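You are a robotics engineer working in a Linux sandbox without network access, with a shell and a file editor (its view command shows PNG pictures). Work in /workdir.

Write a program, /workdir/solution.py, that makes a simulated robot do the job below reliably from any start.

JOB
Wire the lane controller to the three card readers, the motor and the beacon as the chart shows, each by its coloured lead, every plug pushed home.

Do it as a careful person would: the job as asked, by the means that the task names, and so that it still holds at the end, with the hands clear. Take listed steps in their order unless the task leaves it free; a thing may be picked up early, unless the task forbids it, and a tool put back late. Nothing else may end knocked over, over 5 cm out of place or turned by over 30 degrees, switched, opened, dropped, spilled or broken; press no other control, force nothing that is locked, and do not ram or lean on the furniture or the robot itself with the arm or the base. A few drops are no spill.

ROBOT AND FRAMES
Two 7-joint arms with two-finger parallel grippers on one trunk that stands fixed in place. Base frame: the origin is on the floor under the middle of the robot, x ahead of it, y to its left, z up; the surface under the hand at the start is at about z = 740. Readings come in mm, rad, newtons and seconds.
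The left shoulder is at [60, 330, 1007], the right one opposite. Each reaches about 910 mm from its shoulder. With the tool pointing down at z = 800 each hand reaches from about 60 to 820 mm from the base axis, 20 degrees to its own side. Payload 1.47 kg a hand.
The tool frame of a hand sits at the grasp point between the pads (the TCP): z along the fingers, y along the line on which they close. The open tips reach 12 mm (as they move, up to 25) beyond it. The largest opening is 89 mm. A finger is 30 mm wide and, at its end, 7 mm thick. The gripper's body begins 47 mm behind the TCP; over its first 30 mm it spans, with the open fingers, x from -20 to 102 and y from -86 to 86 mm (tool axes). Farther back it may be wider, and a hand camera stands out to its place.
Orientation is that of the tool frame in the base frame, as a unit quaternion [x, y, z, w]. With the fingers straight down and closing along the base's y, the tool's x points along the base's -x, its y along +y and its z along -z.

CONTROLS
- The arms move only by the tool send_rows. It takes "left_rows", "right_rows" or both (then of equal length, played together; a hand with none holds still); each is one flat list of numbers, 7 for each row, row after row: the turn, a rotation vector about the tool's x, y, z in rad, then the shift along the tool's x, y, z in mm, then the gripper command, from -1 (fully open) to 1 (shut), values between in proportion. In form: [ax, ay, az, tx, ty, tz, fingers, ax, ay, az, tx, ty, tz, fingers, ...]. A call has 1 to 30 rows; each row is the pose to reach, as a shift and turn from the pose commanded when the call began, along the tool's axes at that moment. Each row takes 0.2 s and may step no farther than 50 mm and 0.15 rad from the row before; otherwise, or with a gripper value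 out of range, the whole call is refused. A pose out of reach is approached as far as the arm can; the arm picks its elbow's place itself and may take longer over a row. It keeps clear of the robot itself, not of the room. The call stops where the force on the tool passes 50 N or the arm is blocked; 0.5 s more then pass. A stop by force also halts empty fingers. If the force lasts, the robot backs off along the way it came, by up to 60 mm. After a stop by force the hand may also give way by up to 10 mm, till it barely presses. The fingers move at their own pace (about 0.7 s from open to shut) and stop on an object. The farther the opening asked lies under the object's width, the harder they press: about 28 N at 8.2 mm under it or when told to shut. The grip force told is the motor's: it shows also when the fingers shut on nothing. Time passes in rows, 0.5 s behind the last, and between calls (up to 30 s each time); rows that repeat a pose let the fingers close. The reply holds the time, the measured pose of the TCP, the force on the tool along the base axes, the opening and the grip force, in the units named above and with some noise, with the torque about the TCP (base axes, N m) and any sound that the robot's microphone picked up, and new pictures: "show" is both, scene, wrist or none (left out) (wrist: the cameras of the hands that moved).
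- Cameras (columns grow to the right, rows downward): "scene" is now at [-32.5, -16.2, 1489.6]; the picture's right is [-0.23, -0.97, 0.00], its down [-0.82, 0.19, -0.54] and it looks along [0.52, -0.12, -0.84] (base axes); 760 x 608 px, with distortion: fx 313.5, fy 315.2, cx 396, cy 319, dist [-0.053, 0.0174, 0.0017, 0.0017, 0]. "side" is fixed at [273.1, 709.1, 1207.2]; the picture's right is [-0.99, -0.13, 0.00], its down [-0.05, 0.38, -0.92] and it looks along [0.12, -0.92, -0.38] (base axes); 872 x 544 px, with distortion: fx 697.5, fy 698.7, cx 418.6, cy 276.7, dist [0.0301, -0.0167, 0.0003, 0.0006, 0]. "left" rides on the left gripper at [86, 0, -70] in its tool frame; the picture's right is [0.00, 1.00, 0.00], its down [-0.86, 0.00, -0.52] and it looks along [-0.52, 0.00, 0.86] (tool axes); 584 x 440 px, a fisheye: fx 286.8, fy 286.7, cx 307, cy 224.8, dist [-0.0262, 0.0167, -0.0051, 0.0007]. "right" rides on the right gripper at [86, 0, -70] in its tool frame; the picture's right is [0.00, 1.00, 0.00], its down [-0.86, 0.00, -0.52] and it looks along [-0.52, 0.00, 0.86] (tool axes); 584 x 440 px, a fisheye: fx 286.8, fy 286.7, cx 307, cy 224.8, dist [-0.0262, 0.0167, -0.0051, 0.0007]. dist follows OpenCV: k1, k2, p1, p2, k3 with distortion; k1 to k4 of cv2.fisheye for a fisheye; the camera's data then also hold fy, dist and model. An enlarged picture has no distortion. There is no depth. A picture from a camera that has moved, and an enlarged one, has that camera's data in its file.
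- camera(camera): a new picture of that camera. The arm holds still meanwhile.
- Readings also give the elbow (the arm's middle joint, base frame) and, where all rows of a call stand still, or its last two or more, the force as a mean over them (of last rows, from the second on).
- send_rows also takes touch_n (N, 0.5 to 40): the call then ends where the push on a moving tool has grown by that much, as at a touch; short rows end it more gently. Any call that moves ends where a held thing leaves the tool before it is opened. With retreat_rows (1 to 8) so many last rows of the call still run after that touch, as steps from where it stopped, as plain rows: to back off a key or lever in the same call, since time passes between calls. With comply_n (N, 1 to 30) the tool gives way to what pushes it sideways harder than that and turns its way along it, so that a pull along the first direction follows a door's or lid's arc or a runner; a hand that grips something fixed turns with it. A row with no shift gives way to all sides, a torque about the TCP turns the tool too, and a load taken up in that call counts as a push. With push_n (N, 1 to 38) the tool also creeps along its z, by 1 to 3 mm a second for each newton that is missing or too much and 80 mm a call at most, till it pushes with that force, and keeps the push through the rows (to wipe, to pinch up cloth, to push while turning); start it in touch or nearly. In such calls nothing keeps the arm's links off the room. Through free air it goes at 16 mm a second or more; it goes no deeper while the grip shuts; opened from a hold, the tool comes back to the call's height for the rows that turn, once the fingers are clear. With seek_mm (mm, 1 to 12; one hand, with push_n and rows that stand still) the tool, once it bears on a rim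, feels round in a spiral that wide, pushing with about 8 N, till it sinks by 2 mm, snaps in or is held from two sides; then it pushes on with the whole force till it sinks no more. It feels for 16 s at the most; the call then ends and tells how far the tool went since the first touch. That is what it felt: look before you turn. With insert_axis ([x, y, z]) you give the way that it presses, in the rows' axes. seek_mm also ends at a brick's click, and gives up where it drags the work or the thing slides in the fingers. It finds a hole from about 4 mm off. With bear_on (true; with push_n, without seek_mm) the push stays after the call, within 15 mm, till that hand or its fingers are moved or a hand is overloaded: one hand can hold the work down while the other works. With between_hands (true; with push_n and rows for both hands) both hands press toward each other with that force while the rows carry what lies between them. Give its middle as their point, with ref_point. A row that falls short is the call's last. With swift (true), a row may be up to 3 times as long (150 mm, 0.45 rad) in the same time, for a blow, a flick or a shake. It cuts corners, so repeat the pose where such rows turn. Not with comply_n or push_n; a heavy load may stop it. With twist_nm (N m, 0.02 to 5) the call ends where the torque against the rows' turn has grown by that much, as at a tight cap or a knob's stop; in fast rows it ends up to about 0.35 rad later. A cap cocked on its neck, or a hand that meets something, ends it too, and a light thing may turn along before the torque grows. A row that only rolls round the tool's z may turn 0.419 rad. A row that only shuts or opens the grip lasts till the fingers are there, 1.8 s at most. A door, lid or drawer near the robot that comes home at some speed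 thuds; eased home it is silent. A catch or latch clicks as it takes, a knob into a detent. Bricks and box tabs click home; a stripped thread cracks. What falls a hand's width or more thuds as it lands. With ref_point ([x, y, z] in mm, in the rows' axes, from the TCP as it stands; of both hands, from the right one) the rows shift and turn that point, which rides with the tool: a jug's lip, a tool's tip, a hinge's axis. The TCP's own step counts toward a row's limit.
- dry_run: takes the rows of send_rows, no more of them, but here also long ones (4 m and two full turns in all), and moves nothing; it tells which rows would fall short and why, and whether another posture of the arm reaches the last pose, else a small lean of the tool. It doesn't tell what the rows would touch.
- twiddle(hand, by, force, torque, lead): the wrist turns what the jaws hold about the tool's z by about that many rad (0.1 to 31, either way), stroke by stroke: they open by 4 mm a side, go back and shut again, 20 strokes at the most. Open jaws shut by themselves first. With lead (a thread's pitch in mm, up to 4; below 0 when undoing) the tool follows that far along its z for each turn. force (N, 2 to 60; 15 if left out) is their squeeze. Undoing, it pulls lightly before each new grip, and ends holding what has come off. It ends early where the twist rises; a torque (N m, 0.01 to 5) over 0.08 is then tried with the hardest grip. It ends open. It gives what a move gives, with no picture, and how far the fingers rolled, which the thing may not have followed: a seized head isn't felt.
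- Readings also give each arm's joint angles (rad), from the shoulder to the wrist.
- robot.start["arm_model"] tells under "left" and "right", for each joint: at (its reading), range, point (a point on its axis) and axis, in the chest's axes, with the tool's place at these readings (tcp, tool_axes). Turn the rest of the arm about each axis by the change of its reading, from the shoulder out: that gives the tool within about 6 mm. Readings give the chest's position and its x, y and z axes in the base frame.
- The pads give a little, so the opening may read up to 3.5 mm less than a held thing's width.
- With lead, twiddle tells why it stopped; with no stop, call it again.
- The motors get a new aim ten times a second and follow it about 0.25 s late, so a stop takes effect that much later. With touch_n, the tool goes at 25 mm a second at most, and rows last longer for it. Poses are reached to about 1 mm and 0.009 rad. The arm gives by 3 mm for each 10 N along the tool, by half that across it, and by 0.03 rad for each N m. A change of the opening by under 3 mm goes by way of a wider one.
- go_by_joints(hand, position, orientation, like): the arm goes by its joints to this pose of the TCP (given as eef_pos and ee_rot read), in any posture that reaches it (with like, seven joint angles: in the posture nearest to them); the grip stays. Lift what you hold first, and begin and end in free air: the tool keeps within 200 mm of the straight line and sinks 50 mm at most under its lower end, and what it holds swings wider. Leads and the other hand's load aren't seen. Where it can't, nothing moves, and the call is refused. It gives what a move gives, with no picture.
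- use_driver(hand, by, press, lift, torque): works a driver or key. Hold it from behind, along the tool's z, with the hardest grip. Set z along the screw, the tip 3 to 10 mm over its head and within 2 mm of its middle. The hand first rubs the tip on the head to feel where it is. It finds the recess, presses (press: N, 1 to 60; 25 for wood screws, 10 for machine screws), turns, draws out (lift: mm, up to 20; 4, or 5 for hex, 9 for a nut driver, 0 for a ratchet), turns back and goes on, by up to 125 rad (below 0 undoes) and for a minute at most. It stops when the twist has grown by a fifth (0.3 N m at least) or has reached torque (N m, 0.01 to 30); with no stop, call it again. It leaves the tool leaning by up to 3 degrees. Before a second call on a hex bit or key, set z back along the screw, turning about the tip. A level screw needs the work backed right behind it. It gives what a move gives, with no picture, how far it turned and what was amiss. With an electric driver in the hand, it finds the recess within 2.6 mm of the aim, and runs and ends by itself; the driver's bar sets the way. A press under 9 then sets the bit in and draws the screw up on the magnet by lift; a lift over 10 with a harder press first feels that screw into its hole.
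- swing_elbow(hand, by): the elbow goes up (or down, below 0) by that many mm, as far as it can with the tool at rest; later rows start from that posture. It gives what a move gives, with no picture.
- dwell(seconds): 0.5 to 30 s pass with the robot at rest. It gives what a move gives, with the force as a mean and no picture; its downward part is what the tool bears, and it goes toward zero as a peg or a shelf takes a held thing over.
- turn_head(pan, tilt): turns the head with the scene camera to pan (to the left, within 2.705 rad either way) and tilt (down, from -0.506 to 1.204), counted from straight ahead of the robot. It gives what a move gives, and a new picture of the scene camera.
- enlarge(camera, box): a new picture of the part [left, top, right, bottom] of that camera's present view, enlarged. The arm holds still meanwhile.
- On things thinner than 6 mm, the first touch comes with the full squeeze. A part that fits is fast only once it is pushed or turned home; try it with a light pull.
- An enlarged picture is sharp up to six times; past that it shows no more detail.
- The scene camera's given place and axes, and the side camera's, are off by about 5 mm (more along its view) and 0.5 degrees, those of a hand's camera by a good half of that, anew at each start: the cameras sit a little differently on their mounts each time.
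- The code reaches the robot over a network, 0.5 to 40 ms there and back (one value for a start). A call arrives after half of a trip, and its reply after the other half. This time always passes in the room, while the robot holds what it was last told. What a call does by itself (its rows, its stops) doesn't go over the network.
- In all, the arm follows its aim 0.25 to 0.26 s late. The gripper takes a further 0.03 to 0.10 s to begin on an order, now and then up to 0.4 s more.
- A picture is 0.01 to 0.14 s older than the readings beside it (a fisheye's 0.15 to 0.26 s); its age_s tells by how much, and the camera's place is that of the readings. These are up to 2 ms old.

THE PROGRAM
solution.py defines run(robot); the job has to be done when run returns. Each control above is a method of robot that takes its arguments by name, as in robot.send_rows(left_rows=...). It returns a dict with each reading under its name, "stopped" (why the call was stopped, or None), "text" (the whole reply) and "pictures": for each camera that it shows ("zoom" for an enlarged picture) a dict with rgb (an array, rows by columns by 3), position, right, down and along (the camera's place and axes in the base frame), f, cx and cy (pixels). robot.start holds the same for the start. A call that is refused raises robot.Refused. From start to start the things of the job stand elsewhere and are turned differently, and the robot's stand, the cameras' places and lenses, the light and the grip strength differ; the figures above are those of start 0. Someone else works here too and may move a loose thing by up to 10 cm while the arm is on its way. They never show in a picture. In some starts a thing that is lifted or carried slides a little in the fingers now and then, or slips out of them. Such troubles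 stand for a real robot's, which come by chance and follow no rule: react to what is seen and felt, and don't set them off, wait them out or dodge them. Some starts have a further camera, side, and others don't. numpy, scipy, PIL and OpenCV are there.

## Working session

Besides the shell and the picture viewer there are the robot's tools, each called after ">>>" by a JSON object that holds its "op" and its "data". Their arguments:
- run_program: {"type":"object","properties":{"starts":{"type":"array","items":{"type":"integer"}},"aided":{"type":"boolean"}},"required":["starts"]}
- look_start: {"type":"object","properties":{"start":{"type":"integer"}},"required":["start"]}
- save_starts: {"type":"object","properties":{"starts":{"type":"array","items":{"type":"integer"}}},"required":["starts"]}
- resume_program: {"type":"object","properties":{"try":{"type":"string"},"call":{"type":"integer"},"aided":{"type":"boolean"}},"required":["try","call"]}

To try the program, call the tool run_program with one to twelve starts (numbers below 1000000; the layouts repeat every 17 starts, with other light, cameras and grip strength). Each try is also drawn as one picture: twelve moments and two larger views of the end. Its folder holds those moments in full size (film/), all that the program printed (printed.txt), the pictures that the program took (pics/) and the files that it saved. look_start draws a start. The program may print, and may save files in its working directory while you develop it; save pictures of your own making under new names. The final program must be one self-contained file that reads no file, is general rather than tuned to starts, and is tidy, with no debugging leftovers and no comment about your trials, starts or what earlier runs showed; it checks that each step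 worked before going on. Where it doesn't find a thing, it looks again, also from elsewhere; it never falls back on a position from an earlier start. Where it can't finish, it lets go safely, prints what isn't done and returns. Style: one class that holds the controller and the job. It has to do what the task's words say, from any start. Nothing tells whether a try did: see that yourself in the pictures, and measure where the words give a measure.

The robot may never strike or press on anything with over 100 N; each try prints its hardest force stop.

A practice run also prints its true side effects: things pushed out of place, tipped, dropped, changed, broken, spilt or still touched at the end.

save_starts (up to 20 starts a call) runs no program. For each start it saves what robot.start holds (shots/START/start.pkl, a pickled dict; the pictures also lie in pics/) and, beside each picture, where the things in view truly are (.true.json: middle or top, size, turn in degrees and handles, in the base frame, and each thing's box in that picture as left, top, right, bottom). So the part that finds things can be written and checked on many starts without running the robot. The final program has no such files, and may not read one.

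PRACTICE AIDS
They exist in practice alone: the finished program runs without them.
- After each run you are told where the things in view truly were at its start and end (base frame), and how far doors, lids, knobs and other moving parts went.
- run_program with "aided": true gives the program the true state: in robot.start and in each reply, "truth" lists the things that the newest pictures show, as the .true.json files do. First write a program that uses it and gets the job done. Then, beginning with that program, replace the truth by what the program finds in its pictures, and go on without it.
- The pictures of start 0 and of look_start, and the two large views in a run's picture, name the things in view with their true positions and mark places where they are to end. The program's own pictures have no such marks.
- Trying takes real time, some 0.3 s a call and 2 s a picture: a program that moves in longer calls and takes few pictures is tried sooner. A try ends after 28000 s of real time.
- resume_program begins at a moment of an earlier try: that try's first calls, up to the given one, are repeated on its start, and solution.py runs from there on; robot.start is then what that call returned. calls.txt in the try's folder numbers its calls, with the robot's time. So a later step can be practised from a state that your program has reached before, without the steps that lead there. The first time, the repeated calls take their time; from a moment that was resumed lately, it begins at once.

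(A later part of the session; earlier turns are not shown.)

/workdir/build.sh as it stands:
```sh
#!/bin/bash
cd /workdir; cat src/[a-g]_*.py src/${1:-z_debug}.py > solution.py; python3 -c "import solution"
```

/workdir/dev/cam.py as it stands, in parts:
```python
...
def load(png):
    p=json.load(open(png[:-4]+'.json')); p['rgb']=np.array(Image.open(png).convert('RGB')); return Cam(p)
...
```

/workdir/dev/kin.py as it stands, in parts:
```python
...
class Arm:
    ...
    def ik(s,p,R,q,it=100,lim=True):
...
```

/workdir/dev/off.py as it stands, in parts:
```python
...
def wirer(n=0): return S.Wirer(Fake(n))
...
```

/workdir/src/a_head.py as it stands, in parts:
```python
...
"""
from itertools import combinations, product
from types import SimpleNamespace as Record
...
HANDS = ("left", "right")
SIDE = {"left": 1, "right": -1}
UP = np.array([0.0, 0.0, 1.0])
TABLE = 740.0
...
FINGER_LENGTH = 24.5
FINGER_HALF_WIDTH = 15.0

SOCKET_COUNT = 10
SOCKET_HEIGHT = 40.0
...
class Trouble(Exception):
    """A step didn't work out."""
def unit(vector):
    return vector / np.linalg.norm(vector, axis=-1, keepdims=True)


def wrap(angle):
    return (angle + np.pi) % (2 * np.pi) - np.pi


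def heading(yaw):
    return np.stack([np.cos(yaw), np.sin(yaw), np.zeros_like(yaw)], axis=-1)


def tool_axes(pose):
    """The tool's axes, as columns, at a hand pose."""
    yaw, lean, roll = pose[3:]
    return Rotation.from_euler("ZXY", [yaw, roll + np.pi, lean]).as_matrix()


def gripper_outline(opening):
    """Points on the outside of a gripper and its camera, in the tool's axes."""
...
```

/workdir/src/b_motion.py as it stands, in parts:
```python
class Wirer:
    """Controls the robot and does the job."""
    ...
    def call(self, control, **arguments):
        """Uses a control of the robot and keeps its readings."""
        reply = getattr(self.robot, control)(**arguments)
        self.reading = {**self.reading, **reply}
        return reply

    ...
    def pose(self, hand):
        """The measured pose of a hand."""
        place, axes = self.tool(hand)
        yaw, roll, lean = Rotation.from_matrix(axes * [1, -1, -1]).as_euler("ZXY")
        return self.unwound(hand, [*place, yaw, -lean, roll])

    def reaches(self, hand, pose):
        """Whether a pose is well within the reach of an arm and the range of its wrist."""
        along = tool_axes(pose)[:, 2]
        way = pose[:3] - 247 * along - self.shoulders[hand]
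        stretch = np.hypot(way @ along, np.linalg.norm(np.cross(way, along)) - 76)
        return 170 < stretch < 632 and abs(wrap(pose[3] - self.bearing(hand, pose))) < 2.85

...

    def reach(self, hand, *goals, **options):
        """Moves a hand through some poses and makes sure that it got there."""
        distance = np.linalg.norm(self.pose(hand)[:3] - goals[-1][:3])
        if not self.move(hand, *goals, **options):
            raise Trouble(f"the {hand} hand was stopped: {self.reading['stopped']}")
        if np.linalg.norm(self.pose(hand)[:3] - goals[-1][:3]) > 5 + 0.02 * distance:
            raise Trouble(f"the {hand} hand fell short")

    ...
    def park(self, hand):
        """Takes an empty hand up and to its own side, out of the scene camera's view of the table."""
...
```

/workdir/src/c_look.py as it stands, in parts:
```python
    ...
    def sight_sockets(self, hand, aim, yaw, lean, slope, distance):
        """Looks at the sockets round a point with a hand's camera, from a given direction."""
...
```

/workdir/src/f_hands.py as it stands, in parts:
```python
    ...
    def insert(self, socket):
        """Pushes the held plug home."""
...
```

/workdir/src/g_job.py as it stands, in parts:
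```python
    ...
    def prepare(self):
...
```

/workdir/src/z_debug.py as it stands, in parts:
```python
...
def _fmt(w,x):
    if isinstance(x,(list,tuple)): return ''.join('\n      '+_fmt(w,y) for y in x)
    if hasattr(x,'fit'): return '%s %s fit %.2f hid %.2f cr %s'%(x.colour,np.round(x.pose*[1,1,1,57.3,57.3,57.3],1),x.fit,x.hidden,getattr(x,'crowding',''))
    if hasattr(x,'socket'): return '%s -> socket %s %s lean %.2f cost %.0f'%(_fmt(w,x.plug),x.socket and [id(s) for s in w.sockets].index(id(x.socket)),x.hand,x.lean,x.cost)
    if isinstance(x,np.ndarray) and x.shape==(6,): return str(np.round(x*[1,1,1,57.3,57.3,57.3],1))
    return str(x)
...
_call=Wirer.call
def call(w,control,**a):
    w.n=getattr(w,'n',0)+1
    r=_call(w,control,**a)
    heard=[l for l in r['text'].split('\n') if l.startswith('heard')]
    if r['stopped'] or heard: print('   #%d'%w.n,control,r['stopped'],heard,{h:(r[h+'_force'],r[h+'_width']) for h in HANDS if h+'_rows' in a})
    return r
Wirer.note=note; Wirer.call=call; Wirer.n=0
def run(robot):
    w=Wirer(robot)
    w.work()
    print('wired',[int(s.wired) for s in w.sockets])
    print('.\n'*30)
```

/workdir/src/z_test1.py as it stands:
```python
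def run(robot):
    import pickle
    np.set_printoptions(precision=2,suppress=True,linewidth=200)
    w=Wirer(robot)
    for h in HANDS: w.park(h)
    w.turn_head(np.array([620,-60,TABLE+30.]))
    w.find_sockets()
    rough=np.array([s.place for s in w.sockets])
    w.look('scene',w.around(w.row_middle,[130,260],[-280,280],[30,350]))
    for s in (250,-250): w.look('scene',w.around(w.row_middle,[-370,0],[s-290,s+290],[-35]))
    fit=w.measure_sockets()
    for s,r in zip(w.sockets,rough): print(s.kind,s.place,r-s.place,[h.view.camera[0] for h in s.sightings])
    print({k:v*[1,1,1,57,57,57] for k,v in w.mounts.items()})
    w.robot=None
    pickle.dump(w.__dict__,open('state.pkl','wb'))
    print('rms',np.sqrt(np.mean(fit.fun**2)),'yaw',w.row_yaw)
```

```bash
cd /workdir && python3 - <<'E'
d=open('src/z_debug.py').read()
d=d.replace('''    r=_call(w,control,**a)
''','''    try: r=_call(w,control,**a)
    except Exception as e:
        print('   #%d'%w.n,control,'REFUSED',e); raise
    with open('moves.txt','a') as f:
        for h in HANDS:
            if h+'_rows' in a or a.get('hand')==h:
                print('#%d t%.1f'%(w.n,r['time']),control,h,len(a.get(h+'_rows',[]))//7,_fmt(w,w.pose(h)),r[h+'_joint angles'],'w',r[h+'_width'],r[h+'_finger_force'],'F',r[h+'_force'],[l for l in r['text'].split('\\n') if l and not l.startswith(('left_','right_','chest','head','time'))],file=f)
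''')
d=d.replace('''Wirer.note=note;''','''_move=Wirer.move
def move(w,hand,*goals,**a):
    with open('moves.txt','a') as f: print('   goal',*(_fmt(w,np.array(g,float)) for g in goals),file=f)
    return _move(w,hand,*goals,**a)
Wirer.move=move
Wirer.note=note;''')
open('src/z_debug.py','w').write(d)
e=open('src/z_exp.py').read()
open('src/z_exp.py','w').write(d[:d.index('def run(')]+e[e.index('def run('):])
open('src/z_test1.py','w').write(d[:d.index('def run(')]+'def run(robot):\n    w=Wirer(robot); w.prepare()\n')
E
./build.sh z_test1; python3 -c "
import pickle
s=pickle.load(open('shots/0/start.pkl','rb'))
print(s['arm_model']['left']); print(s['arm_model']['right'])"; cat dev/kin.py
```

```text
{'at': [0.57177, -0.17052, 0.1117, 1.84377, 0.01902, 1.4673, -2.46126], 'range': [[-3.05433, 3.05433], [-2.02458, 2.05949], [-3.05433, 3.05433], [-0.05236, 3.15905], [-3.05433, 3.05433], [-1.65806, 3.10669], [-3.05433, 3.05433]], 'point': [[60.0, 330.0, 0.0], [60.0, 330.0, 0.0], [18.2, 356.9, 288.8], [58.3, 324.2, 297.6], [328.5, 103.8, 339.3], [328.5, 103.8, 339.3], [387.6, 56.0, 242.3]], 'axis': [[0.0, 0.0, -1.0], [0.5411, 0.841, 0.0], [0.1427, -0.0918, -0.9855], [0.6302, 0.7762, 0.0189], [-0.7735, 0.6254, 0.1032], [0.6287, 0.7776, 0.0], [0.0, 0.0, 1.0]], 'slides': [False, False, False, False, False, False, False], 'tcp': [387.6, 56.0, 92.5], 'tool_axes': [[-1.0, -0.0004, 0.0], [-0.0004, 1.0, 0.0], [0.0, 0.0, -1.0]]}
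{'at': [1.35001, -0.65066, -0.76411, 2.11813, -0.43284, 1.52996, -2.42479], 'range': [[-3.05433, 3.05433], [-2.02458, 2.05949], [-3.05433, 3.05433], [-0.05236, 3.15905], [-3.05433, 3.05433], [-1.65806, 3.10669], [-3.05433, 3.05433]], 'point': [[60.0, -330.0, 0.0], [60.0, -330.0, 0.0], [21.1, -503.2, 233.1], [63.2, -481.7, 256.1], [344.6, -279.3, 312.5], [344.6, -279.3, 312.5], [401.9, -229.4, 215.5]], 'axis': [[0.0, 0.0, 1.0], [-0.9757, 0.2191, 0.0], [-0.1327, -0.591, 0.7957], [-0.5839, 0.6953, 0.419], [0.753, 0.6568, -0.0407], [-0.6574, 0.7536, -0.0001], [0.0003, 0.0001, -1.0]], 'slides': [False, False, False, False, False, False, False], 'tcp': [401.9, -229.4, 65.7], 'tool_axes': [[-1.0, -0.0006, -0.0003], [-0.0006, 1.0, 0.0001], [0.0003, 0.0001, -1.0]]}
import numpy as np, pickle
from scipy.spatial.transform import Rotation as Rot
def rot(a,t):
    K=np.array([[0,-a[2],a[1]],[a[2],0,-a[0]],[-a[1],a[0],0]])
    return np.eye(3)+np.sin(t)*K+(1-np.cos(t))*K@K
def down(yaw=0.0,pitch=0.0):
    return (Rot.from_euler('z',yaw)*Rot.from_euler('y',-pitch)*Rot.from_quat([0,1,0,0])).as_matrix()
class Arm:
    def __init__(s,st,h):
        m=st['arm_model'][h]; s.at=np.array(m['at']); s.rng=np.array(m['range'])
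        C=np.array(st['chest axes']).T; o=np.array(st['chest position'])
        s.pt=np.array(m['point'])@C.T+o; s.ax=np.array(m['axis'])@C.T; s.ax/=np.linalg.norm(s.ax,axis=1,keepdims=True)
        s.tcp=C@np.array(m['tcp'])+o; s.R=C@np.array(m['tool_axes']).T
    def fk(s,q):
        R=np.eye(3); t=np.zeros(3); P=[];A=[]
        for i in range(7):
            P.append(R@s.pt[i]+t); A.append(R@s.ax[i])
            Ri=rot(s.ax[i],q[i]-s.at[i]); t=t+R@(s.pt[i]-Ri@s.pt[i]); R=R@Ri
        return R@s.tcp+t,R@s.R,np.array(P),np.array(A)
    def ik(s,p,R,q,it=100,lim=True):
        q=np.array(q,float)
        for _ in range(it):
            t,Rt,P,A=s.fk(q)
            e=np.r_[(p-t)/300,Rot.from_matrix(R@Rt.T).as_rotvec()]
            if np.linalg.norm(e)<1e-4: return q,True
            J=np.vstack([np.cross(A,t-P).T/300,A.T])
            dq=J.T@np.linalg.solve(J@J.T+1e-4*np.eye(6),e)
            dq*=min(1,0.3/np.abs(dq).max())
            q=q+dq
            if lim: q=np.clip(q,s.rng[:,0],s.rng[:,1])
        return q,False
def att(yaw,lean):
    d=np.array([np.cos(yaw),np.sin(yaw),0]); u=np.array([0,0,1.])
    z=d*np.sin(lean)-u*np.cos(lean); x=d*np.cos(lean)+u*np.sin(lean)
    return np.array([x,np.cross(z,x),z]).T
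```

>>> {"op": "run_program", "data": {"starts": [5,13], "aided": true}}

```text
start 5: the program ran to its end; ended at 52 s after 30 calls; force stops 0; side effects: none; picture: runs/014_start5/film.png
truly, at the start (base frame, mm): yellow lead middle [499.0, 94.0, 743.0]; yellow plug middle [539.0, -40.0, 747.0], turned -154.0 degrees; yellow plug middle [575.0, -21.0, 747.0], turned -156.0 degrees; green lead middle [309.0, 163.0, 743.0]; green plug middle [311.0, 24.0, 747.0], turned -171.0 degrees; green plug middle [351.0, 30.0, 747.0], turned -171.0 degrees; blue lead middle [456.0, 191.0, 744.0]; blue plug middle [397.0, 47.0, 747.0], turned 165.0 degrees; blue plug middle [433.0, 36.0, 747.0], turned 171.0 degrees; red lead middle [327.0, -243.0, 743.0]; red plug middle [324.0, -106.0, 747.0], turned -7.0 degrees; red plug middle [364.0, -111.0, 747.0], turned -7.0 degrees; orange lead middle [502.0, -398.0, 743.0]; orange plug middle [502.0, -261.0, 747.0], turned -8.0 degrees; orange plug middle [542.0, -267.0, 747.0], turned -8.0 degrees
truly, at the end (base frame, mm): yellow lead middle [499.0, 94.0, 743.0]; yellow plug middle [539.0, -40.0, 747.0], turned -154.0 degrees; yellow plug middle [575.0, -21.0, 747.0], turned -156.0 degrees; green lead middle [309.0, 163.0, 743.0]; green plug middle [311.0, 24.0, 747.0], turned -171.0 degrees; green plug middle [351.0, 30.0, 747.0], turned -171.0 degrees; blue lead middle [456.0, 191.0, 744.0]; blue plug middle [397.0, 47.0, 747.0], turned 165.0 degrees; blue plug middle [433.0, 36.0, 747.0], turned 171.0 degrees; red lead middle [327.0, -243.0, 743.0]; red plug middle [324.0, -106.0, 747.0], turned -7.0 degrees; red plug middle [364.0, -111.0, 747.0], turned -7.0 degrees; orange lead middle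 [502.0, -398.0, 743.0]; orange plug middle [502.0, -261.0, 747.0], turned -8.0 degrees; orange plug middle [542.0, -267.0, 747.0], turned -8.0 degrees

start 13: the program crashed; ended at 23 s after 16 calls; force stops 0; side effects: none; picture: runs/014_start13/film.png
truly, at the start (base frame, mm): yellow lead middle [560.0, 117.0, 743.0]; yellow plug middle [560.0, -23.0, 747.0], turned -172.0 degrees; yellow plug middle [599.0, -17.0, 747.0], turned -172.0 degrees; green lead middle [321.0, 36.0, 743.0]; green plug middle [311.0, -103.0, 747.0], turned -176.0 degrees; green plug middle [351.0, -100.0, 747.0], turned -176.0 degrees; blue lead middle [472.0, 138.0, 743.0]; blue plug middle [398.0, 0.0, 747.0], turned 159.0 degrees; blue plug middle [436.0, -14.0, 747.0], turned 159.0 degrees; red lead middle [362.0, -356.0, 743.0]; red plug middle [387.0, -221.0, 747.0], turned -19.0 degrees; red plug middle [425.0, -234.0, 747.0], turned -19.0 degrees; orange lead middle [566.0, -346.0, 743.0]; orange plug middle [541.0, -216.0, 747.0], turned 12.0 degrees; orange plug middle [580.0, -207.0, 747.0], turned 12.0 degrees
truly, at the end (base frame, mm): yellow lead middle [560.0, 117.0, 743.0]; yellow plug middle [560.0, -23.0, 747.0], turned -172.0 degrees; yellow plug middle [599.0, -17.0, 747.0], turned -172.0 degrees; green lead middle [321.0, 36.0, 743.0]; green plug middle [311.0, -103.0, 747.0], turned -176.0 degrees; green plug middle [351.0, -100.0, 747.0], turned -176.0 degrees; blue lead middle [472.0, 138.0, 743.0]; blue plug middle [398.0, 0.0, 747.0], turned 159.0 degrees; blue plug middle [436.0, -14.0, 747.0], turned 159.0 degrees; red lead middle [362.0, -356.0, 743.0]; red plug middle [387.0, -221.0, 747.0], turned -19.0 degrees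; red plug middle [425.0, -234.0, 747.0], turned -19.0 degrees; orange lead middle [566.0, -346.0, 743.0]; orange plug middle [541.0, -216.0, 747.0], turned 12.0 degrees; orange plug middle [580.0, -207.0, 747.0], turned 12.0 degrees
Traceback (most recent call last):
  File "solution.py", line 851, in run
    w=Wirer(robot); w.prepare()
                    ~~~~~~~~~^^
  File "solution.py", line 788, in prepare
    self.measure_sockets()
    ~~~~~~~~~~~~~~~~~~~~^^
  File "solution.py", line 452, in measure_sockets
    self.sight_sockets(hand, aim, SIDE[hand] * yaw, lean, slope, distance)
    ~~~~~~~~~~~~~~~~~~^^^^^^^^^^^^^^^^^^^^^^^^^^^^^^^^^^^^^^^^^^^^^^^^^^^^
  File "solution.py", line 414, in sight_sockets
    self.approach(hand, pose)
    ~~~~~~~~~~~~~^^^^^^^^^^^^
  File "solution.py", line 287, in approach
    self.reach(hand, *([above, pose] if hand in self.parked else [pose]), step=45, turn=0.14, rest=3)
    ~~~~~~~~~~^^^^^^^^^^^^^^^^^^^^^^^^^^^^^^^^^^^^^^^^^^^^^^^^^^^^^^^^^^^^^^^^^^^^^^^^^^^^^^^^^^^^^^^
  File "solution.py", line 262, in reach
    raise Trouble(f"the {hand} hand fell short")
<run_path>.Trouble: the left hand fell short
```

```bash
cd /workdir && cut -c1-420 runs/014_start13/moves.txt; echo; cut -c1-330 runs/014_start5/moves.txt
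```

```text
#1 t3.3 go_by_joints left 0 [ 299.5  500.2 1020.     0.2    0.2   -0.3] [-0.166, -0.689, -0.347, 2.447, -0.218, 1.36, -0.387] w 88.6 0.1 F [0.8, -0.1, -0.1] []
#2 t6.6 go_by_joints right 0 [ 299.5 -500.5 1019.6    0.2    0.2    0.1] [-0.157, -0.693, -0.353, 2.449, -0.223, 1.358, -0.389] w 88.9 0.1 F [0.0, -0.5, -0.4] []
   goal [448.4  85.2 870.   17.4  31.5   0. ] [448.4  85.2 862.9  17.4  31.5   0. ]
#8 t13.7 send_rows left 15 [447.9  85.5 861.4  17.2  31.3   0.4] [-0.895, -0.255, 1.573, 2.499, -0.552, 0.4, 1.499] w 88.6 0.2 F [-0.4, 1.0, -0.2] ["left joints allow a turn about the tool's z of: [4.712, -2.793]"]
   goal [447.6 214.8 824.4 -25.5  48.7   0. ]
#10 t16.6 send_rows left 11 [446.9 215.1 823.2 -25.2  48.9  -0.1] [-1.833, -0.934, 1.861, 2.859, -0.688, -1.349, 0.84] w 88.6 0.1 F [0.0, 1.0, -0.9] ["left joints allow a turn about the tool's z of: [4.363, -2.967]"]
   goal [500.5  15.2 845.  -42.7  28.6   0. ]
#12 t18.8 send_rows left 8 [499.3  14.8 844.6 -42.8  28.9   0.4] [-1.716, -0.855, 1.866, 1.979, -1.634, -0.892, 1.796] w 88.6 0.2 F [-0.5, -0.4, 0.7] ["left joints allow a turn about the tool's z of: [5.76, -1.222]"]
   goal [443.4 -72.  829.5  -5.5  48.7   0. ]
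#14 t21.9 send_rows left 11 [443.9 -71.2 830.   -6.2  48.3  -0.4] [-1.108, -1.585, 1.452, 1.986, -1.538, -0.843, 3.06] w 88.6 0.1 F [0.5, -1.1, -0.2] ["left joints allow a turn about the tool's z of: [6.109, 0.0]"]
   goal [ 479.6 -137.5  839.7   20.3   28.6    0. ]
#16 t22.8 send_rows left 9 [443.9 -71.2 830.   -6.2  48.3  -0.4] [-1.108, -1.585, 1.452, 1.986, -1.538, -0.843, 3.06] w 88.6 0.2 F [0.2, -0.5, 0.4] ['left hand out of reach, approached as far as the arm can: row 1 (row 1: joint 7 at its end (1 is at the shoulder); short by 14.0 mm and 0.105 rad)', "left joints allow a turn about the tool's z of: [6.109, 0.0]"]

#1 t3.4 go_by_joints left 0 [ 299.4  500.  1020.1    0.1    0.2   -0.1] [-0.161, -0.693, -0.349, 2.449, -0.222, 1.36, -0.386] w 88.9 0.1 F [-0.2, -0.3, -0.2] []
#2 t6.3 go_by_joints right 0 [ 299.9 -500.  1019.7   -0.1    0.1    0. ] [-0.154, -0.691, -0.353, 2.447, -0.225, 1.36, -0.38] w 88.7 0.1 F [0.1, 0.1, -0.3] []
   goal [438.1 155.3 870.   17.8  31.5   0. ] [438.1 155.3 862.8  17.8  31.5   0. ]
#8 t12.9 send_rows left 13 [437.3 156.  859.4  18.   31.3   0.2] [-0.597, -0.365, 1.168, 2.707, -0.374, 0.255, 1.262] w 88.9 0.1 F [-0.6, -0.2, -0.2] ["left joints allow a turn about the tool's z of: [4.712, -2.967]"]
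   goal [491.2  87.3 844.9 -42.4  28.6   0. ]
#10 t15.8 send_rows left 11 [493.8  88.4 846.4 -42.6  28.9   0.1] [-0.892, 0.482, 1.237, 2.424, -1.189, 0.218, 0.588] w 88.9 0.0 F [0.1, 0.0, -0.6] ["left joints allow a turn about the tool's z of: [3.665, -3.84]"]
   goal [434.2   0.4 829.6  -5.2  48.7   0. ]
#12 t18.5 send_rows left 11 [431.8   0.4 831.6  -5.1  48.6   0.1] [-0.206, 0.365, 1.114, 2.431, -1.862, 0.846, 2.293] w 88.9 0.0 F [0.1, 0.1, -0.6] ["left joints allow a turn about the tool's z of: [5.411, -0.873]"]
   goal [470.4 -64.6 839.5  20.6  28.6   0. ]
#14 t20.9 send_rows left 9 [470.7 -65.1 838.7  20.9  28.4   0.2] [0.054, 0.707, 1.038, 1.885, -1.264, 1.166, 2.044] w 88.9 0.0 F [0.1, -0.1, 0.7] ["left joints allow a turn about the tool's z of: [5.061, -1.047]"]
   goal [470.7 -65.1 860.   20.9  28.4   0.2] [ 300.  500. 1020.    0.    0.    0.]
#16 t24.5 send_rows left 15 [ 301.4  501.7 1018.3   -0.2    0.3   -0.2] [-2.112, 1.473, 2.349, 2.337, -0.906, 2.016, 0.421] w 88.9 0.0 F [-1.0, -0.2, 0.6] ["left joints allow a turn about the tool's z of: [3.665, -3.316]"]
#17 t28.8 go_by_joints left 0 [ 299.6  500.3 1019.7   -0.1    0.2   -0.1] [-0.161, -0.691, -0.349, 2.447, -0.223, 1.358, -0.387] w 88.9 0.0 F [-0.4, -0.3, 0.5] []
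   goal [ 441.8 -221.5  870.   -16.6   31.5    0. ] [ 441.8 -221.5  863.   -16.6   31.5    0. ]
#18 t31.8 send_rows right 12 [ 442.  -223.2  862.6  -16.7   31.3    0. ] [-0.508, -0.384, 0.894, 2.827, -0.332, 0.138, 1.025] w 88.7 0.0 F [-1.0, -0.2, -0.3] ["right joints allow a turn about the tool's z of: [3.142, -4.538]"]
   goal [ 443.1 -350.6  824.7   26.4   48.7    0. ]
#20 t35.2 send_rows right 11 [ 443.8 -348.9  825.    26.3   48.5   -0.1] [-0.972, 0.295, 0.344, 2.866, -1.054, -0.761, -0.07] w 88.7 0.0 F [0.4, 0.5, -0.6] ["right joints allow a turn about the tool's z of: [3.491, -2.967]"]
   goal [ 493.4 -165.3  845.1   43.5   28.6    0. ]
#22 t37.6 send_rows right 8 [ 491.6 -164.9  849.1   43.4   29.    -0.1] [-0.04, 0.255, 0.164, 2.149, -2.461, -0.41, 1.909] w 88.7 0.0 F [0.0, -1.2, 0.0] ["right joints allow a turn about the tool's z of: [1.396, -5.585]"]
   goal [434.8 -79.4 829.8   6.3  48.7   0. ]
#24 t40.5 send_rows right 11 [436.5 -80.6 825.7   6.6  48.5  -0.2] [-0.689, 0.244, 1.37, 2.602, -2.072, 0.674, 2.377] w 88.7 0.1 F [0.0, 0.8, -0.7] ["right joints allow a turn about the tool's z of: [1.571, -5.411]"]
   goal [469.9 -13.7 839.8 -19.5  28.6   0. ]
#26 t42.9 send_rows right 9 [469.2 -14.6 841.8 -19.6  28.8   0.1] [-0.291, 0.574, 1.197, 2.152, -1.295, 1.033, 2.021] w 88.7 0.1 F [0.3, 0.7, -0.3] ["right joints allow a turn about the tool's z of: [1.047, -5.061]"]
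   goal [469.2 -14.6 860.  -19.6  28.8   0.1] [ 300. -500. 1020.    0.    0.    0.]
#28 t46.1 send_rows right 13 [ 296.1 -498.7 1020.3    0.2    0.3    0.3] [-2.152, 1.45, 2.358, 2.351, -0.876, 1.991, 0.403] w 88.7 0.1 F [0.4, 0.4, 1.0] ["right joints allow a turn about the tool's z of: [3.316, -3.665]"]
#29 t50.1 go_by_joints right 0 [ 300.1 -499.9 1019.5    0.    -0.1   -0.1] [-0.159, -0.689, -0.346, 2.447, -0.225, 1.361, -0.38] w 88.7 0.1 F [-0.2, -0.1, -0.2] []
```

```bash
cd /workdir && grep -c go_by runs/012_start*/calls.txt; cat > dev/t_views.py <<'E'
import sys; sys.path.insert(0,'dev')
from off import *
import kin
w=wirer(0); A=kin.Arm(w.robot.start,'left'); park=np.array([-0.15,-0.7,-0.35,2.45,-0.23,1.35,-0.38])
ys=np.array([280,200,120,22,-24,-70,-116,-162,-280,-400.])
V=[('o',1.35,0.2,0.1,0.72,230),('o',-1.6,0.26,-0.1,0.75,220),('i',-1.7,0.2,-0.1,0.75,210),('i',-0.7,0.45,-0.6,0.55,200),('i',0.25,0.45,0.2,0.55,190)]
for face,dy in ((565,50),(565,-100),(615,100),(715,100),(715,-100)):
    print(face,dy); q=park.copy(); last=np.array([300,500,1020,0,0,0.])
    for a,yaw,lean,sy,slope,dist in V:
        aim=np.array([face,dy+(200 if a=='o' else -24),780])
        pose=np.array([0,0,0,yaw,lean,0]); sight=S.heading(sy)*np.sin(slope)-S.UP*np.cos(slope)
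        pose[:3]=aim-dist*sight-S.tool_axes(pose)@w.eyes['left'][0]
        m=9
        for t in np.linspace(0,1,20):
            p=last+(pose-last)*t; q,ok=A.ik(p[:3],S.tool_axes(p),q); m=min(m,q[5])
        last=pose
        cam=pose[:3]+S.tool_axes(pose)@w.eyes['left'][0]; R=S.tool_axes(pose)@w.eyes['left'][1]
        L=(aim+np.array([[0,s,h] for s in (110,0,-110) for h in (28,)])-cam)@R; th=np.arccos(S.unit(L)[:,2:]); px=287*th*S.unit(L[:,:2])
        print('  ',a,pose[:3].round(),ok,w.reaches('left',pose),q,'minJ6 %.2f'%m,px.round().tolist())
E
python3 dev/t_views.py
```

```text
runs/012_start3/calls.txt:8
runs/012_start5/calls.txt:2
runs/012_start7/calls.txt:9
runs/012_start8/calls.txt:8
565 50
   o [399. 166. 868.] True True [-0.34 -0.18  0.88  2.48 -0.07  0.84  1.92] minJ6 0.84 [[183.0, -298.0], [231.0, -150.0], [236.0, 10.0]]
   o [417. 330. 852.] True True [ 0.34 -0.17 -0.46  2.58  0.26  0.77 -1.91] minJ6 0.45 [[-211.0, 84.0], [-246.0, -78.0], [-235.0, -236.0]]
   i [431. 110. 848.] True True [ 0.61  0.02 -0.14  2.41  0.31  0.66 -1.47] minJ6 0.66 [[-191.0, 95.0], [-247.0, -66.0], [-255.0, -229.0]]
   i [443. 115. 850.] True True [ 0.63 -0.07 -0.06  2.68  0.55  0.1  -0.67] minJ6 0.10 [[-167.0, -82.0], [-18.0, -208.0], [107.0, -271.0]]
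   i [422.  -6. 842.] True True [ 0.5   0.2   0.37  2.27 -0.84  0.65  1.77] minJ6 0.05 [[-162.0, -221.0], [10.0, -210.0], [191.0, -144.0]]
565 -100
   o [399.  16. 868.] True True [-0.17  0.36  1.06  2.08 -0.54  1.08  2.53] minJ6 0.90 [[183.0, -298.0], [231.0, -150.0], [236.0, 10.0]]
   o [417. 180. 852.] True True [-1.38  1.03  1.69  2.5  -0.98  0.99 -0.6 ] minJ6 0.66 [[-211.0, 84.0], [-246.0, -78.0], [-235.0, -236.0]]
   i [431. -40. 848.] True True [-0.48  0.93  1.4   2.04 -0.96  0.98 -0.34] minJ6 0.94 [[-191.0, 95.0], [-247.0, -66.0], [-255.0, -229.0]]
   i [443. -35. 850.] True True [-0.47  0.53  1.21  2.28 -1.24  0.46  0.97] minJ6 0.46 [[-167.0, -82.0], [-18.0, -208.0], [107.0, -271.0]]
   i [ 422. -156.  842.] True True [ 0.37  0.74  0.89  1.7  -1.15  1.16  1.97] minJ6 0.46 [[-162.0, -221.0], [10.0, -210.0], [191.0, -144.0]]
615 100
   o [449. 216. 868.] True True [-0.27 -0.05  0.64  2.4  -0.23  0.83  1.88] minJ6 0.81 [[183.0, -298.0], [231.0, -150.0], [236.0, 10.0]]
   o [467. 380. 852.] True True [-0.03  0.03 -0.2   2.36  0.35  0.85 -2.07] minJ6 0.44 [[-211.0, 84.0], [-246.0, -78.0], [-235.0, -236.0]]
   i [481. 160. 848.] True True [ 0.25  0.11  0.06  2.3   0.29  0.72 -1.6 ] minJ6 0.72 [[-191.0, 95.0], [-247.0, -66.0], [-255.0, -229.0]]
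   i [493. 165. 850.] True True [ 0.3   0.01  0.1   2.56  0.73  0.19 -0.99] minJ6 0.19 [[-167.0, -82.0], [-18.0, -208.0], [107.0, -271.0]]
   i [472.  44. 842.] True True [ 0.72  0.18 -0.04  2.3  -0.77  0.52  1.59] minJ6 0.06 [[-162.0, -221.0], [10.0, -210.0], [191.0, -144.0]]
715 100
   o [549. 216. 868.] True True [-0.04  0.26  0.36  2.04 -0.37  0.91  1.9 ] minJ6 0.83 [[183.0, -298.0], [231.0, -150.0], [236.0, 10.0]]
   o [567. 380. 852.] True True [-0.79  0.38  0.65  2.    0.03  0.89 -1.79] minJ6 0.48 [[-211.0, 84.0], [-246.0, -78.0], [-235.0, -236.0]]
   i [581. 160. 848.] True True [-0.37  0.48  0.69  1.91 -0.13  0.82 -1.35] minJ6 0.82 [[-191.0, 95.0], [-247.0, -66.0], [-255.0, -229.0]]
   i [593. 165. 850.] True True [-0.29  0.31  0.57  2.25  0.16  0.23 -0.62] minJ6 0.23 [[-167.0, -82.0], [-18.0, -208.0], [107.0, -271.0]]
   i [572.  44. 842.] True True [ 0.9   0.41 -0.35  2.03 -0.45  0.46  1.23] minJ6 0.16 [[-162.0, -221.0], [10.0, -210.0], [191.0, -144.0]]
715 -100
   o [549.  16. 868.] True True [ 0.24  0.59  0.51  1.58 -0.5   1.17  2.26] minJ6 0.90 [[183.0, -298.0], [231.0, -150.0], [236.0, 10.0]]
   o [567. 180. 852.] True True [-0.88  0.74  1.22  2.   -0.58  0.87 -1.  ] minJ6 0.58 [[-211.0, 84.0], [-246.0, -78.0], [-235.0, -236.0]]
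   i [581. -40. 848.] True True [-0.15  0.92  1.01  1.5  -0.67  1.03 -0.76] minJ6 0.87 [[-191.0, 95.0], [-247.0, -66.0], [-255.0, -229.0]]
   i [593. -35. 850.] True True [-0.06  0.63  0.7   1.87 -0.75  0.41  0.4 ] minJ6 0.41 [[-167.0, -82.0], [-18.0, -208.0], [107.0, -271.0]]
   i [ 572. -156.  842.] True True [ 0.66  0.85  0.32  1.27 -0.79  0.98  1.53] minJ6 0.41 [[-162.0, -221.0], [10.0, -210.0], [191.0, -144.0]]
```

```bash
cd /workdir && cat > dev/t_views.py <<'E'
import sys; sys.path.insert(0,'dev')
from off import *
import kin
from scipy.spatial.transform import Rotation as Rot
w=wirer(0); park=np.array([-0.15,-0.7,-0.35,2.45,-0.23,1.35,-0.38])
ys=np.array([280,200,120,22,-24,-70,-116,-162,-280,-400.])
SETS={'old':[('o',.3,.55,.3,.62,230),('o',-.45,.85,-.45,.85,235),('i',-.75,.5,-.75,.58,200),('i',-.1,.85,-.1,.8,230),('i',.35,.5,.35,.55,190)],
 'new':[('o',1.35,0.75,0.1,0.72,230),('o',-1.75,0.3,-0.1,0.72,220),('i',-1.75,0.3,-0.1,0.72,200),('i',0.6,0.4,0.2,0.55,190),('i',1.2,0.8,0.0,0.7,210)],
 'new4':[('o',-1.75,0.3,-0.1,0.72,220),('i',-1.75,0.3,-0.1,0.72,200),('i',0.6,0.4,0.2,0.55,190),('o',1.3,0.8,0.1,0.72,230)],
 'new5':[('o',-1.75,0.35,-0.1,0.72,220),('i',-1.75,0.35,-0.1,0.72,200),('i',0.7,0.45,0.2,0.55,190),('i',1.2,0.85,0.1,0.72,210),('o',1.2,0.6,0.2,0.65,220)]}
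for name,V in SETS.items():
  print(name)
  for face,dy in ((565,50),(565,-100),(715,100),(715,-100)):
    P=np.array([[face,y+dy,780.] for y in ys]); obs=[]; info=[]
    for hi,h in enumerate(S.HANDS):
      A=kin.Arm(w.robot.start,h); sg=S.SIDE[h]; row=P[::sg]; q=park.copy(); last=np.array([300,500*sg,1020,0,0,0.]); m=9; m7=0; oks=[]
      for a,yaw,lean,sy,slope,dist in V:
        aim=(row[0]+row[2])/2 if a=='o' else row[4]
        pose=np.array([0,0,0,yaw*sg,lean,0]); sight=S.heading(sy*sg)*np.sin(slope)-S.UP*np.cos(slope)
        pose[:3]=aim-dist*sight-S.tool_axes(pose)@w.eyes[h][0]
        for t in np.linspace(0,1,20):
            p=last+(pose-last)*t; q,ok=A.ik(p[:3],S.tool_axes(p),q); m=min(m,q[5]); m7=max(m7,abs(q[6]))
        last=pose
        cam=pose[:3]+S.tool_axes(pose)@w.eyes[h][0]; R=S.tool_axes(pose)@w.eyes[h][1]
        L=(P+[0,0,25]-cam)@R; th=np.arccos(S.unit(L)[:,2:]); px=287*th*S.unit(L[:,:2])
        vis=(abs(px[:,1])<215)&(np.hypot(*px.T)<275)&(abs(P[:,1]-aim[1])<135)
        G=pose[:3]+S.gripper_outline(89)@S.tool_axes(pose).T
        oks.append((int(ok and w.reaches(h,pose)),int(vis.sum()),int(G[:,2].min()-740),int(G[:,0].max()-face)))
        obs+=[(hi+1,cam,R,i,600) for i in np.flatnonzero(vis)]
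      info.append(f'minJ6 {m:.2f} maxJ7 {m7:.2f} {oks}')
    obs+=[(0,np.array([-32,-16,1490.]),np.eye(3),i,1200) for i in range(10)]
    doubt=np.ravel([[5,5,8,.009,.009,.009]]+[[2.5,2.5,4,.005,.005,.005]]*2)
    def res(x):
        M=x[:18].reshape(3,6); Q=x[18:].reshape(-1,3)
        r=[f*S.unit((Q[i]-cam-R@M[c,:3])@R@Rot.from_rotvec(M[c,3:]).as_matrix())/0.6 for c,cam,R,i,f in obs]
        k=np.diff(np.diff(Q[:,::2],axis=0)/np.diff(Q[:,1:2],axis=0),axis=0)
        return np.r_[np.ravel(r),x[:18]/doubt,k.ravel()/0.01]
    x=np.r_[np.zeros(18),P.ravel()]; J=np.array([(res(x+1e-5*e)-res(x))/1e-5 for e in np.eye(48)]).T
    sd=np.sqrt(np.diag(np.linalg.inv(J.T@J)))
    print(' ',face,dy,'sock',sd[18:].reshape(-1,3).max(0),'mount',sd[6:9]); [print('      ',i) for i in info]
E
python3 dev/t_views.py
```

```text
old
  565 50 sock [0.51 0.38 0.63] mount [0.53 0.54 0.48]
       minJ6 -0.82 maxJ7 2.44 [(1, 3, 94, -103), (0, 3, 57, -115), (1, 2, 76, -54), (1, 4, 62, -135), (1, 4, 71, -67)]
       minJ6 -0.82 maxJ7 2.36 [(1, 3, 94, -103), (0, 3, 57, -115), (1, 3, 76, -54), (1, 5, 62, -135), (1, 4, 71, -68)]
  565 -100 sock [0.51 0.38 0.62] mount [0.53 0.54 0.47]
       minJ6 -1.60 maxJ7 3.05 [(1, 3, 94, -103), (0, 3, 57, -115), (1, 2, 76, -54), (0, 4, 62, -135), (0, 4, 71, -67)]
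       minJ6 -1.12 maxJ7 1.22 [(0, 3, 94, -103), (1, 3, 57, -115), (1, 3, 76, -54), (0, 5, 62, -135), (1, 4, 71, -68)]
  715 100 sock [0.51 0.38 0.62] mount [0.53 0.55 0.48]
       minJ6 -0.56 maxJ7 2.77 [(1, 3, 94, -103), (1, 3, 57, -115), (1, 2, 76, -54), (1, 4, 62, -135), (1, 4, 71, -67)]
       minJ6 -1.48 maxJ7 3.05 [(1, 3, 94, -103), (1, 3, 57, -115), (1, 3, 76, -54), (1, 5, 62, -135), (0, 4, 71, -68)]
  715 -100 sock [0.51 0.38 0.62] mount [0.53 0.54 0.48]
       minJ6 -1.52 maxJ7 3.05 [(1, 3, 94, -103), (1, 3, 57, -115), (1, 2, 76, -54), (0, 4, 62, -135), (0, 4, 71, -67)]
       minJ6 -0.61 maxJ7 2.53 [(1, 3, 94, -103), (1, 3, 57, -115), (1, 3, 76, -54), (1, 5, 62, -135), (1, 4, 71, -68)]
new
  565 50 sock [1.36 1.07 1.58] mount [0.41 0.34 0.44]
       minJ6 -0.12 maxJ7 2.88 [(1, 3, 75, -65), (1, 2, 85, -35), (1, 3, 70, -22), (1, 3, 76, -70), (0, 3, 62, -57)]
       minJ6 -0.10 maxJ7 2.88 [(1, 2, 75, -65), (1, 2, 85, -35), (1, 4, 70, -22), (1, 3, 76, -71), (0, 4, 62, -58)]
  565 -100 sock [1.45 1.16 1.67] mount [0.41 0.34 0.44]
       minJ6 -0.02 maxJ7 2.91 [(1, 3, 75, -65), (1, 2, 85, -35), (1, 3, 70, -22), (0, 3, 76, -70), (0, 3, 62, -57)]
       minJ6 -1.66 maxJ7 3.05 [(1, 2, 75, -65), (1, 2, 85, -35), (1, 4, 70, -22), (0, 3, 76, -71), (0, 4, 62, -58)]
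  715 100 sock [1.32 1.02 1.52] mount [0.41 0.34 0.44]
       minJ6 0.11 maxJ7 2.44 [(1, 3, 75, -65), (1, 2, 85, -35), (1, 3, 70, -22), (1, 3, 76, -70), (1, 3, 62, -57)]
       minJ6 0.32 maxJ7 2.53 [(1, 2, 75, -65), (1, 2, 85, -35), (1, 4, 70, -22), (1, 3, 76, -71), (1, 4, 62, -58)]
  715 -100 sock [1.45 1.14 1.67] mount [0.41 0.34 0.44]
       minJ6 0.45 maxJ7 2.53 [(1, 3, 75, -65), (1, 2, 85, -35), (1, 3, 70, -22), (0, 3, 76, -70), (0, 3, 62, -57)]
       minJ6 0.02 maxJ7 2.43 [(1, 2, 75, -65), (1, 2, 85, -35), (1, 4, 70, -22), (1, 3, 76, -71), (1, 4, 62, -58)]
new4
  565 50 sock [1.45 1.13 1.61] mount [0.53 0.43 0.65]
       minJ6 0.22 maxJ7 2.04 [(1, 2, 85, -35), (1, 3, 70, -22), (1, 3, 76, -70), (1, 3, 75, -67)]
       minJ6 0.22 maxJ7 2.00 [(1, 2, 85, -35), (1, 4, 70, -22), (1, 3, 76, -71), (1, 2, 74, -67)]
  565 -100 sock [1.56 1.23 1.71] mount [0.52 0.43 0.65]
       minJ6 0.38 maxJ7 1.79 [(1, 2, 85, -35), (1, 3, 70, -22), (1, 3, 76, -70), (1, 3, 75, -67)]
       minJ6 0.17 maxJ7 2.50 [(1, 2, 85, -35), (1, 4, 70, -22), (1, 3, 76, -71), (1, 2, 74, -67)]
  715 100 sock [1.4  1.09 1.57] mount [0.53 0.43 0.64]
       minJ6 0.41 maxJ7 2.29 [(1, 2, 85, -35), (1, 3, 70, -22), (1, 3, 76, -70), (1, 3, 75, -67)]
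       minJ6 0.49 maxJ7 2.07 [(1, 2, 85, -35), (1, 4, 70, -22), (1, 3, 76, -71), (1, 2, 74, -67)]
  715 -100 sock [1.56 1.22 1.72] mount [0.53 0.43 0.64]
       minJ6 0.59 maxJ7 1.90 [(1, 2, 85, -35), (1, 3, 70, -22), (0, 3, 76, -70), (1, 3, 75, -67)]
       minJ6 0.34 maxJ7 2.43 [(1, 2, 85, -35), (1, 4, 70, -22), (1, 3, 76, -71), (1, 2, 74, -67)]
new5
  565 50 sock [1.43 1.05 1.73] mount [0.39 0.31 0.4 ]
       minJ6 0.14 maxJ7 2.10 [(1, 2, 82, -36), (1, 3, 67, -23), (1, 3, 73, -70), (1, 4, 60, -58), (1, 3, 80, -58)]
       minJ6 0.14 maxJ7 2.06 [(1, 2, 82, -35), (1, 4, 67, -22), (1, 3, 73, -71), (1, 5, 59, -59), (1, 2, 80, -58)]
  565 -100 sock [1.5  1.12 1.8 ] mount [0.39 0.31 0.4 ]
       minJ6 0.33 maxJ7 2.03 [(1, 2, 82, -36), (1, 3, 67, -23), (1, 3, 73, -70), (0, 4, 60, -58), (1, 3, 80, -58)]
       minJ6 0.56 maxJ7 2.62 [(1, 2, 82, -35), (1, 4, 67, -22), (1, 3, 73, -71), (1, 5, 59, -59), (1, 2, 80, -58)]
  715 100 sock [1.35 0.97 1.6 ] mount [0.39 0.31 0.4 ]
       minJ6 0.35 maxJ7 2.34 [(1, 2, 82, -36), (1, 3, 67, -23), (1, 3, 73, -70), (1, 4, 60, -58), (1, 3, 80, -58)]
       minJ6 0.43 maxJ7 2.12 [(1, 2, 82, -35), (1, 4, 67, -22), (1, 3, 73, -71), (0, 5, 59, -59), (1, 2, 80, -58)]
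  715 -100 sock [1.49 1.09 1.75] mount [0.39 0.31 0.4 ]
       minJ6 0.53 maxJ7 2.00 [(1, 2, 82, -36), (1, 3, 67, -23), (0, 3, 73, -70), (0, 4, 60, -58), (1, 3, 80, -58)]
       minJ6 0.28 maxJ7 2.47 [(1, 2, 82, -35), (1, 4, 67, -22), (1, 3, 73, -71), (1, 5, 59, -59), (1, 2, 80, -58)]
```

```bash
cd /workdir && python3 - <<'E'
s=open('src/b_motion.py').read()
s=s[:s.index('    def reach(self')]+'''    def arrives(self, hand, *goals, **options):
        """Moves a hand through some poses and tells whether it got there."""
        distance = np.linalg.norm(self.pose(hand)[:3] - goals[-1][:3])
        if not self.move(hand, *goals, **options):
            return False
        miss = self.pose(hand) - goals[-1]
        return np.linalg.norm(miss[:3]) < 5 + 0.02 * distance and np.abs(wrap(miss[3:])).max() < 0.05

    def reach(self, hand, *goals, **options):
        """Moves a hand through some poses and makes sure that it got there."""
        if not self.arrives(hand, *goals, **options):
            raise Trouble(f"the {hand} hand didn't get there: {self.reading['stopped'] or 'it fell short'}")

    def set_fingers(self, hand, opening):
        self.opening[hand] = opening
        self.move(hand, self.pose(hand), rest=3)

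    def park(self, hand):
        """Takes an empty hand up and to its own side, out of the scene camera's view, and unwinds its arm."""
        if hand in self.parked:
            return
        pose, here = np.array([300, SIDE[hand] * 500, TABLE + 280, 0, 0, 0]), self.pose(hand)
        if here[2] < TABLE + 200:
            self.move(hand, raised(here, max(TABLE + 130 - here[2], 0)), pose, step=45, turn=0.14, rest=0)
        for rise in (0, 40, 80):
            if np.abs(np.subtract(self.reading[f"{hand}_joint angles"], PARKED_POSTURE)).max() > 0.7:
                with suppress(self.robot.Refused):
                    self.call("go_by_joints", hand=hand, position=raised(pose, rise)[:3].tolist(), like=PARKED_POSTURE,
                              orientation=Rotation.from_matrix(tool_axes(pose)).as_quat().tolist())
        self.parked.add(hand)

    def approach(self, hand, pose):
        """Brings an empty hand to a pose above the table; starts afresh from its parking place if it can't."""
        self.park(HANDS[1 - HANDS.index(hand)])
        if hand in self.parked or not self.arrives(hand, pose, step=45, turn=0.14, rest=3):
            self.park(hand)
            self.reach(hand, raised(pose, max(TABLE + 140 - pose[2], 0)), pose, step=45, turn=0.14, rest=3)

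'''
open('src/b_motion.py','w').write(s)
s=open('src/a_head.py').read()
s=s.replace('from itertools','from contextlib import suppress\nfrom itertools')
s=s.replace('FINGER_HALF_WIDTH = 15.0\n','FINGER_HALF_WIDTH = 15.0\nPARKED_POSTURE = [-0.15, -0.7, -0.35, 2.45, -0.23, 1.35, -0.38]\n')
s=s.replace('''def tool_axes(pose):''','''def shifted(pose, way):
    return np.concatenate([pose[:3] + way, pose[3:]])


def raised(pose, rise):
    return shifted(pose, rise * UP)


def tool_axes(pose):''')
open('src/a_head.py','w').write(s)
s=open('src/c_look.py').read()
s=s.replace('''                self.sight_sockets(hand, aim, SIDE[hand] * yaw, lean, slope, distance)
''','''                with suppress(Trouble):
                    self.sight_sockets(hand, aim, SIDE[hand] * yaw, lean, slope, distance)
''')
open('src/c_look.py','w').write(s)
E
./build.sh z_exp
```

```text
(no output)
```

>>> {"op": "run_program", "data": {"starts": [13], "aided": true}}

```text
start 13: the program ran to its end; ended at 258 s after 141 calls; force stops 0; side effects: none; picture: runs/015_start13/film.png
truly, at the start (base frame, mm): yellow lead middle [560.0, 117.0, 743.0]; yellow plug middle [560.0, -23.0, 747.0], turned -172.0 degrees; yellow plug middle [599.0, -17.0, 747.0], turned -172.0 degrees; green lead middle [321.0, 36.0, 743.0]; green plug middle [311.0, -103.0, 747.0], turned -176.0 degrees; green plug middle [351.0, -100.0, 747.0], turned -176.0 degrees; blue lead middle [472.0, 138.0, 743.0]; blue plug middle [398.0, 0.0, 747.0], turned 159.0 degrees; blue plug middle [436.0, -14.0, 747.0], turned 159.0 degrees; red lead middle [362.0, -356.0, 743.0]; red plug middle [387.0, -221.0, 747.0], turned -19.0 degrees; red plug middle [425.0, -234.0, 747.0], turned -19.0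 degrees; orange lead middle [566.0, -346.0, 743.0]; orange plug middle [541.0, -216.0, 747.0], turned 12.0 degrees; orange plug middle [580.0, -207.0, 747.0], turned 12.0 degrees
truly, at the end (base frame, mm): yellow lead middle [560.0, 117.0, 743.0]; yellow plug middle [560.0, -23.0, 747.0], turned -172.0 degrees; yellow plug middle [599.0, -17.0, 747.0], turned -172.0 degrees; green lead middle [251.0, -16.0, 720.0]; green plug middle [328.0, -129.0, 747.0], turned -126.0 degrees; green plug middle [399.0, -31.0, 747.0], turned -104.0 degrees; blue lead middle [474.0, 141.0, 743.0]; blue plug middle [392.0, 9.0, 747.0], turned 150.0 degrees; blue plug middle [437.0, -13.0, 747.0], turned 162.0 degrees; red lead middle [362.0, -356.0, 743.0]; red plug middle [387.0, -221.0, 747.0], turned -19.0 degrees; red plug middle [425.0, -234.0, 747.0], turned -19.0 degrees; orange lead middle [566.0, -346.0, 743.0]; orange plug middle [541.0, -216.0, 747.0], turned 12.0 degrees; orange plug middle [580.0, -207.0, 747.0], turned 12.0 degrees
   down [342.9 -19.  769.8] w 19.8 ff 0.0 F [0.4, 0.4, -0.2]
    down [344.  -19.2 769.9] w 19.8 ff 0.1 F [0.3, -0.3, 0.3]
    shut [343.7 -18.8 769.9] w 2.7 ff 27.4 F [0.6, -0.2, -1.3]
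    up [342.7 -19.1 783.4] w 2.7 ff 28.0 F [0.5, -1.0, -0.3]
    pulled [337.7   4.7 785.1] w 2.7 ff 27.7 F [-0.3, 0.3, 0.1]
#81 t151 plug green [356.6 -72.5 747.  284.1   0.    0. ] fit 0.90 hid 0.00 cr 0.0 | w 24.9 F [0.0, 0.7, -0.2]
0.55 0.75 0.8 [338.62   3.19 743.     8.1 ]
    down [336.    4.7 769.9] w 19.8 ff 0.0 F [0.0, -0.2, 0.0]
    down [336.9   4.6 769.3] w 19.8 ff 0.0 F [-0.5, -0.4, 2.0]
    shut [337.2   4.9 768.9] w 2.9 ff 28.4 F [-0.9, 0.7, 1.7]
    up [336.3   4.7 784.8] w 2.9 ff 27.7 F [0.6, -0.2, -0.2]
    pulled [342.6 -19.8 784.1] w 2.9 ff 27.9 F [0.6, 0.0, 0.0]
#96 t178 plug green [414.3 -57.  747.  328.3   0.    0. ] fit 0.88 hid 0.00 cr 0.0 | w 24.8 F [1.0, 0.0, 0.3]
0.3 0.45 0.8 [350.52 -12.48 743.     8.87]
    down [354.7 -12.2 769.8] w 19.5 ff 0.0 F [0.7, -0.1, -0.3]
    down [354.5 -13.3 769. ] w 19.5 ff 0.1 F [0.5, 0.1, 0.2]
    shut [354.6 -13.7 768.6] w 2.8 ff 28.4 F [0.0, 0.7, 0.1]
    up [354.8 -11.9 782.8] w 2.8 ff 27.6 F [-1.2, 0.5, -0.4]
    pulled [332.9  -0.4 784.2] w 2.8 ff 27.6 F [0.1, 0.7, 1.1]
#111 t204 plug green [398.5 -36.1 747.  338.7   0.    0. ] fit 0.89 hid 0.00 cr 0.0 | w 24.6 F [-0.2, 0.8, 0.5]
0 0 1.6 [326.42  -6.45 743.     9.05]
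    down [327.6  -6.9 766.2] w 19.5 ff 0.1 F [-0.5, 0.2, 1.2]
    down [326.3  -6.4 766.4] w 19.5 ff 0.0 F [-0.8, 0.0, -0.3]
    shut [326.4  -6.3 766.4] w 3.4 ff 27.9 F [-0.5, -0.4, 0.1]
    up [325.5  -6.4 781.1] w 3.4 ff 27.7 F [-0.3, 0.2, -0.3]
    pulled [351.5 -16.  781.6] w 3.4 ff 28.0 F [0.1, -0.6, 0.3]
#126 t229 plug green [420.4 -45.6 747.  338.2   0.    0. ] fit 0.89 hid 0.00 cr 0.0 | w 25.1 F [0.1, 0.1, 0.5]
0.55 0.75 0.0 [348.62 -15.25 743.     9.04]
   #129 send_rows stopped in row 6 (left hand): the force on the tool changed by as much as was asked; the commanded pose now lies on the row's line, as far along as the tool got [] {'left': ([0.2, 0.1, -0.4], 20.2)}
    down [346.7 -17.4 769.5] w 20.2 ff 0.1 F [0.2, 0.1, -0.4]
    down [346.7 -17.2 769.4] w 20.2 ff 0.1 F [-0.6, -1.8, 3.0]
    shut [346.7 -15.4 768.7] w 2.9 ff 28.1 F [-1.6, 1.2, 2.7]
    up [346.  -17.4 783. ] w 2.9 ff 27.8 F [-0.2, -0.7, -0.7]
    pulled [322.6  -5.8 784. ] w 2.9 ff 27.9 F [-0.2, 0.1, -0.1]
#141 t256 plug green [397.1 -30.3 747.  347.    0.    0. ] fit 0.91 hid 0.00 cr 0.0 | w 24.7 F [0.0, 0.4, -0.5]
```

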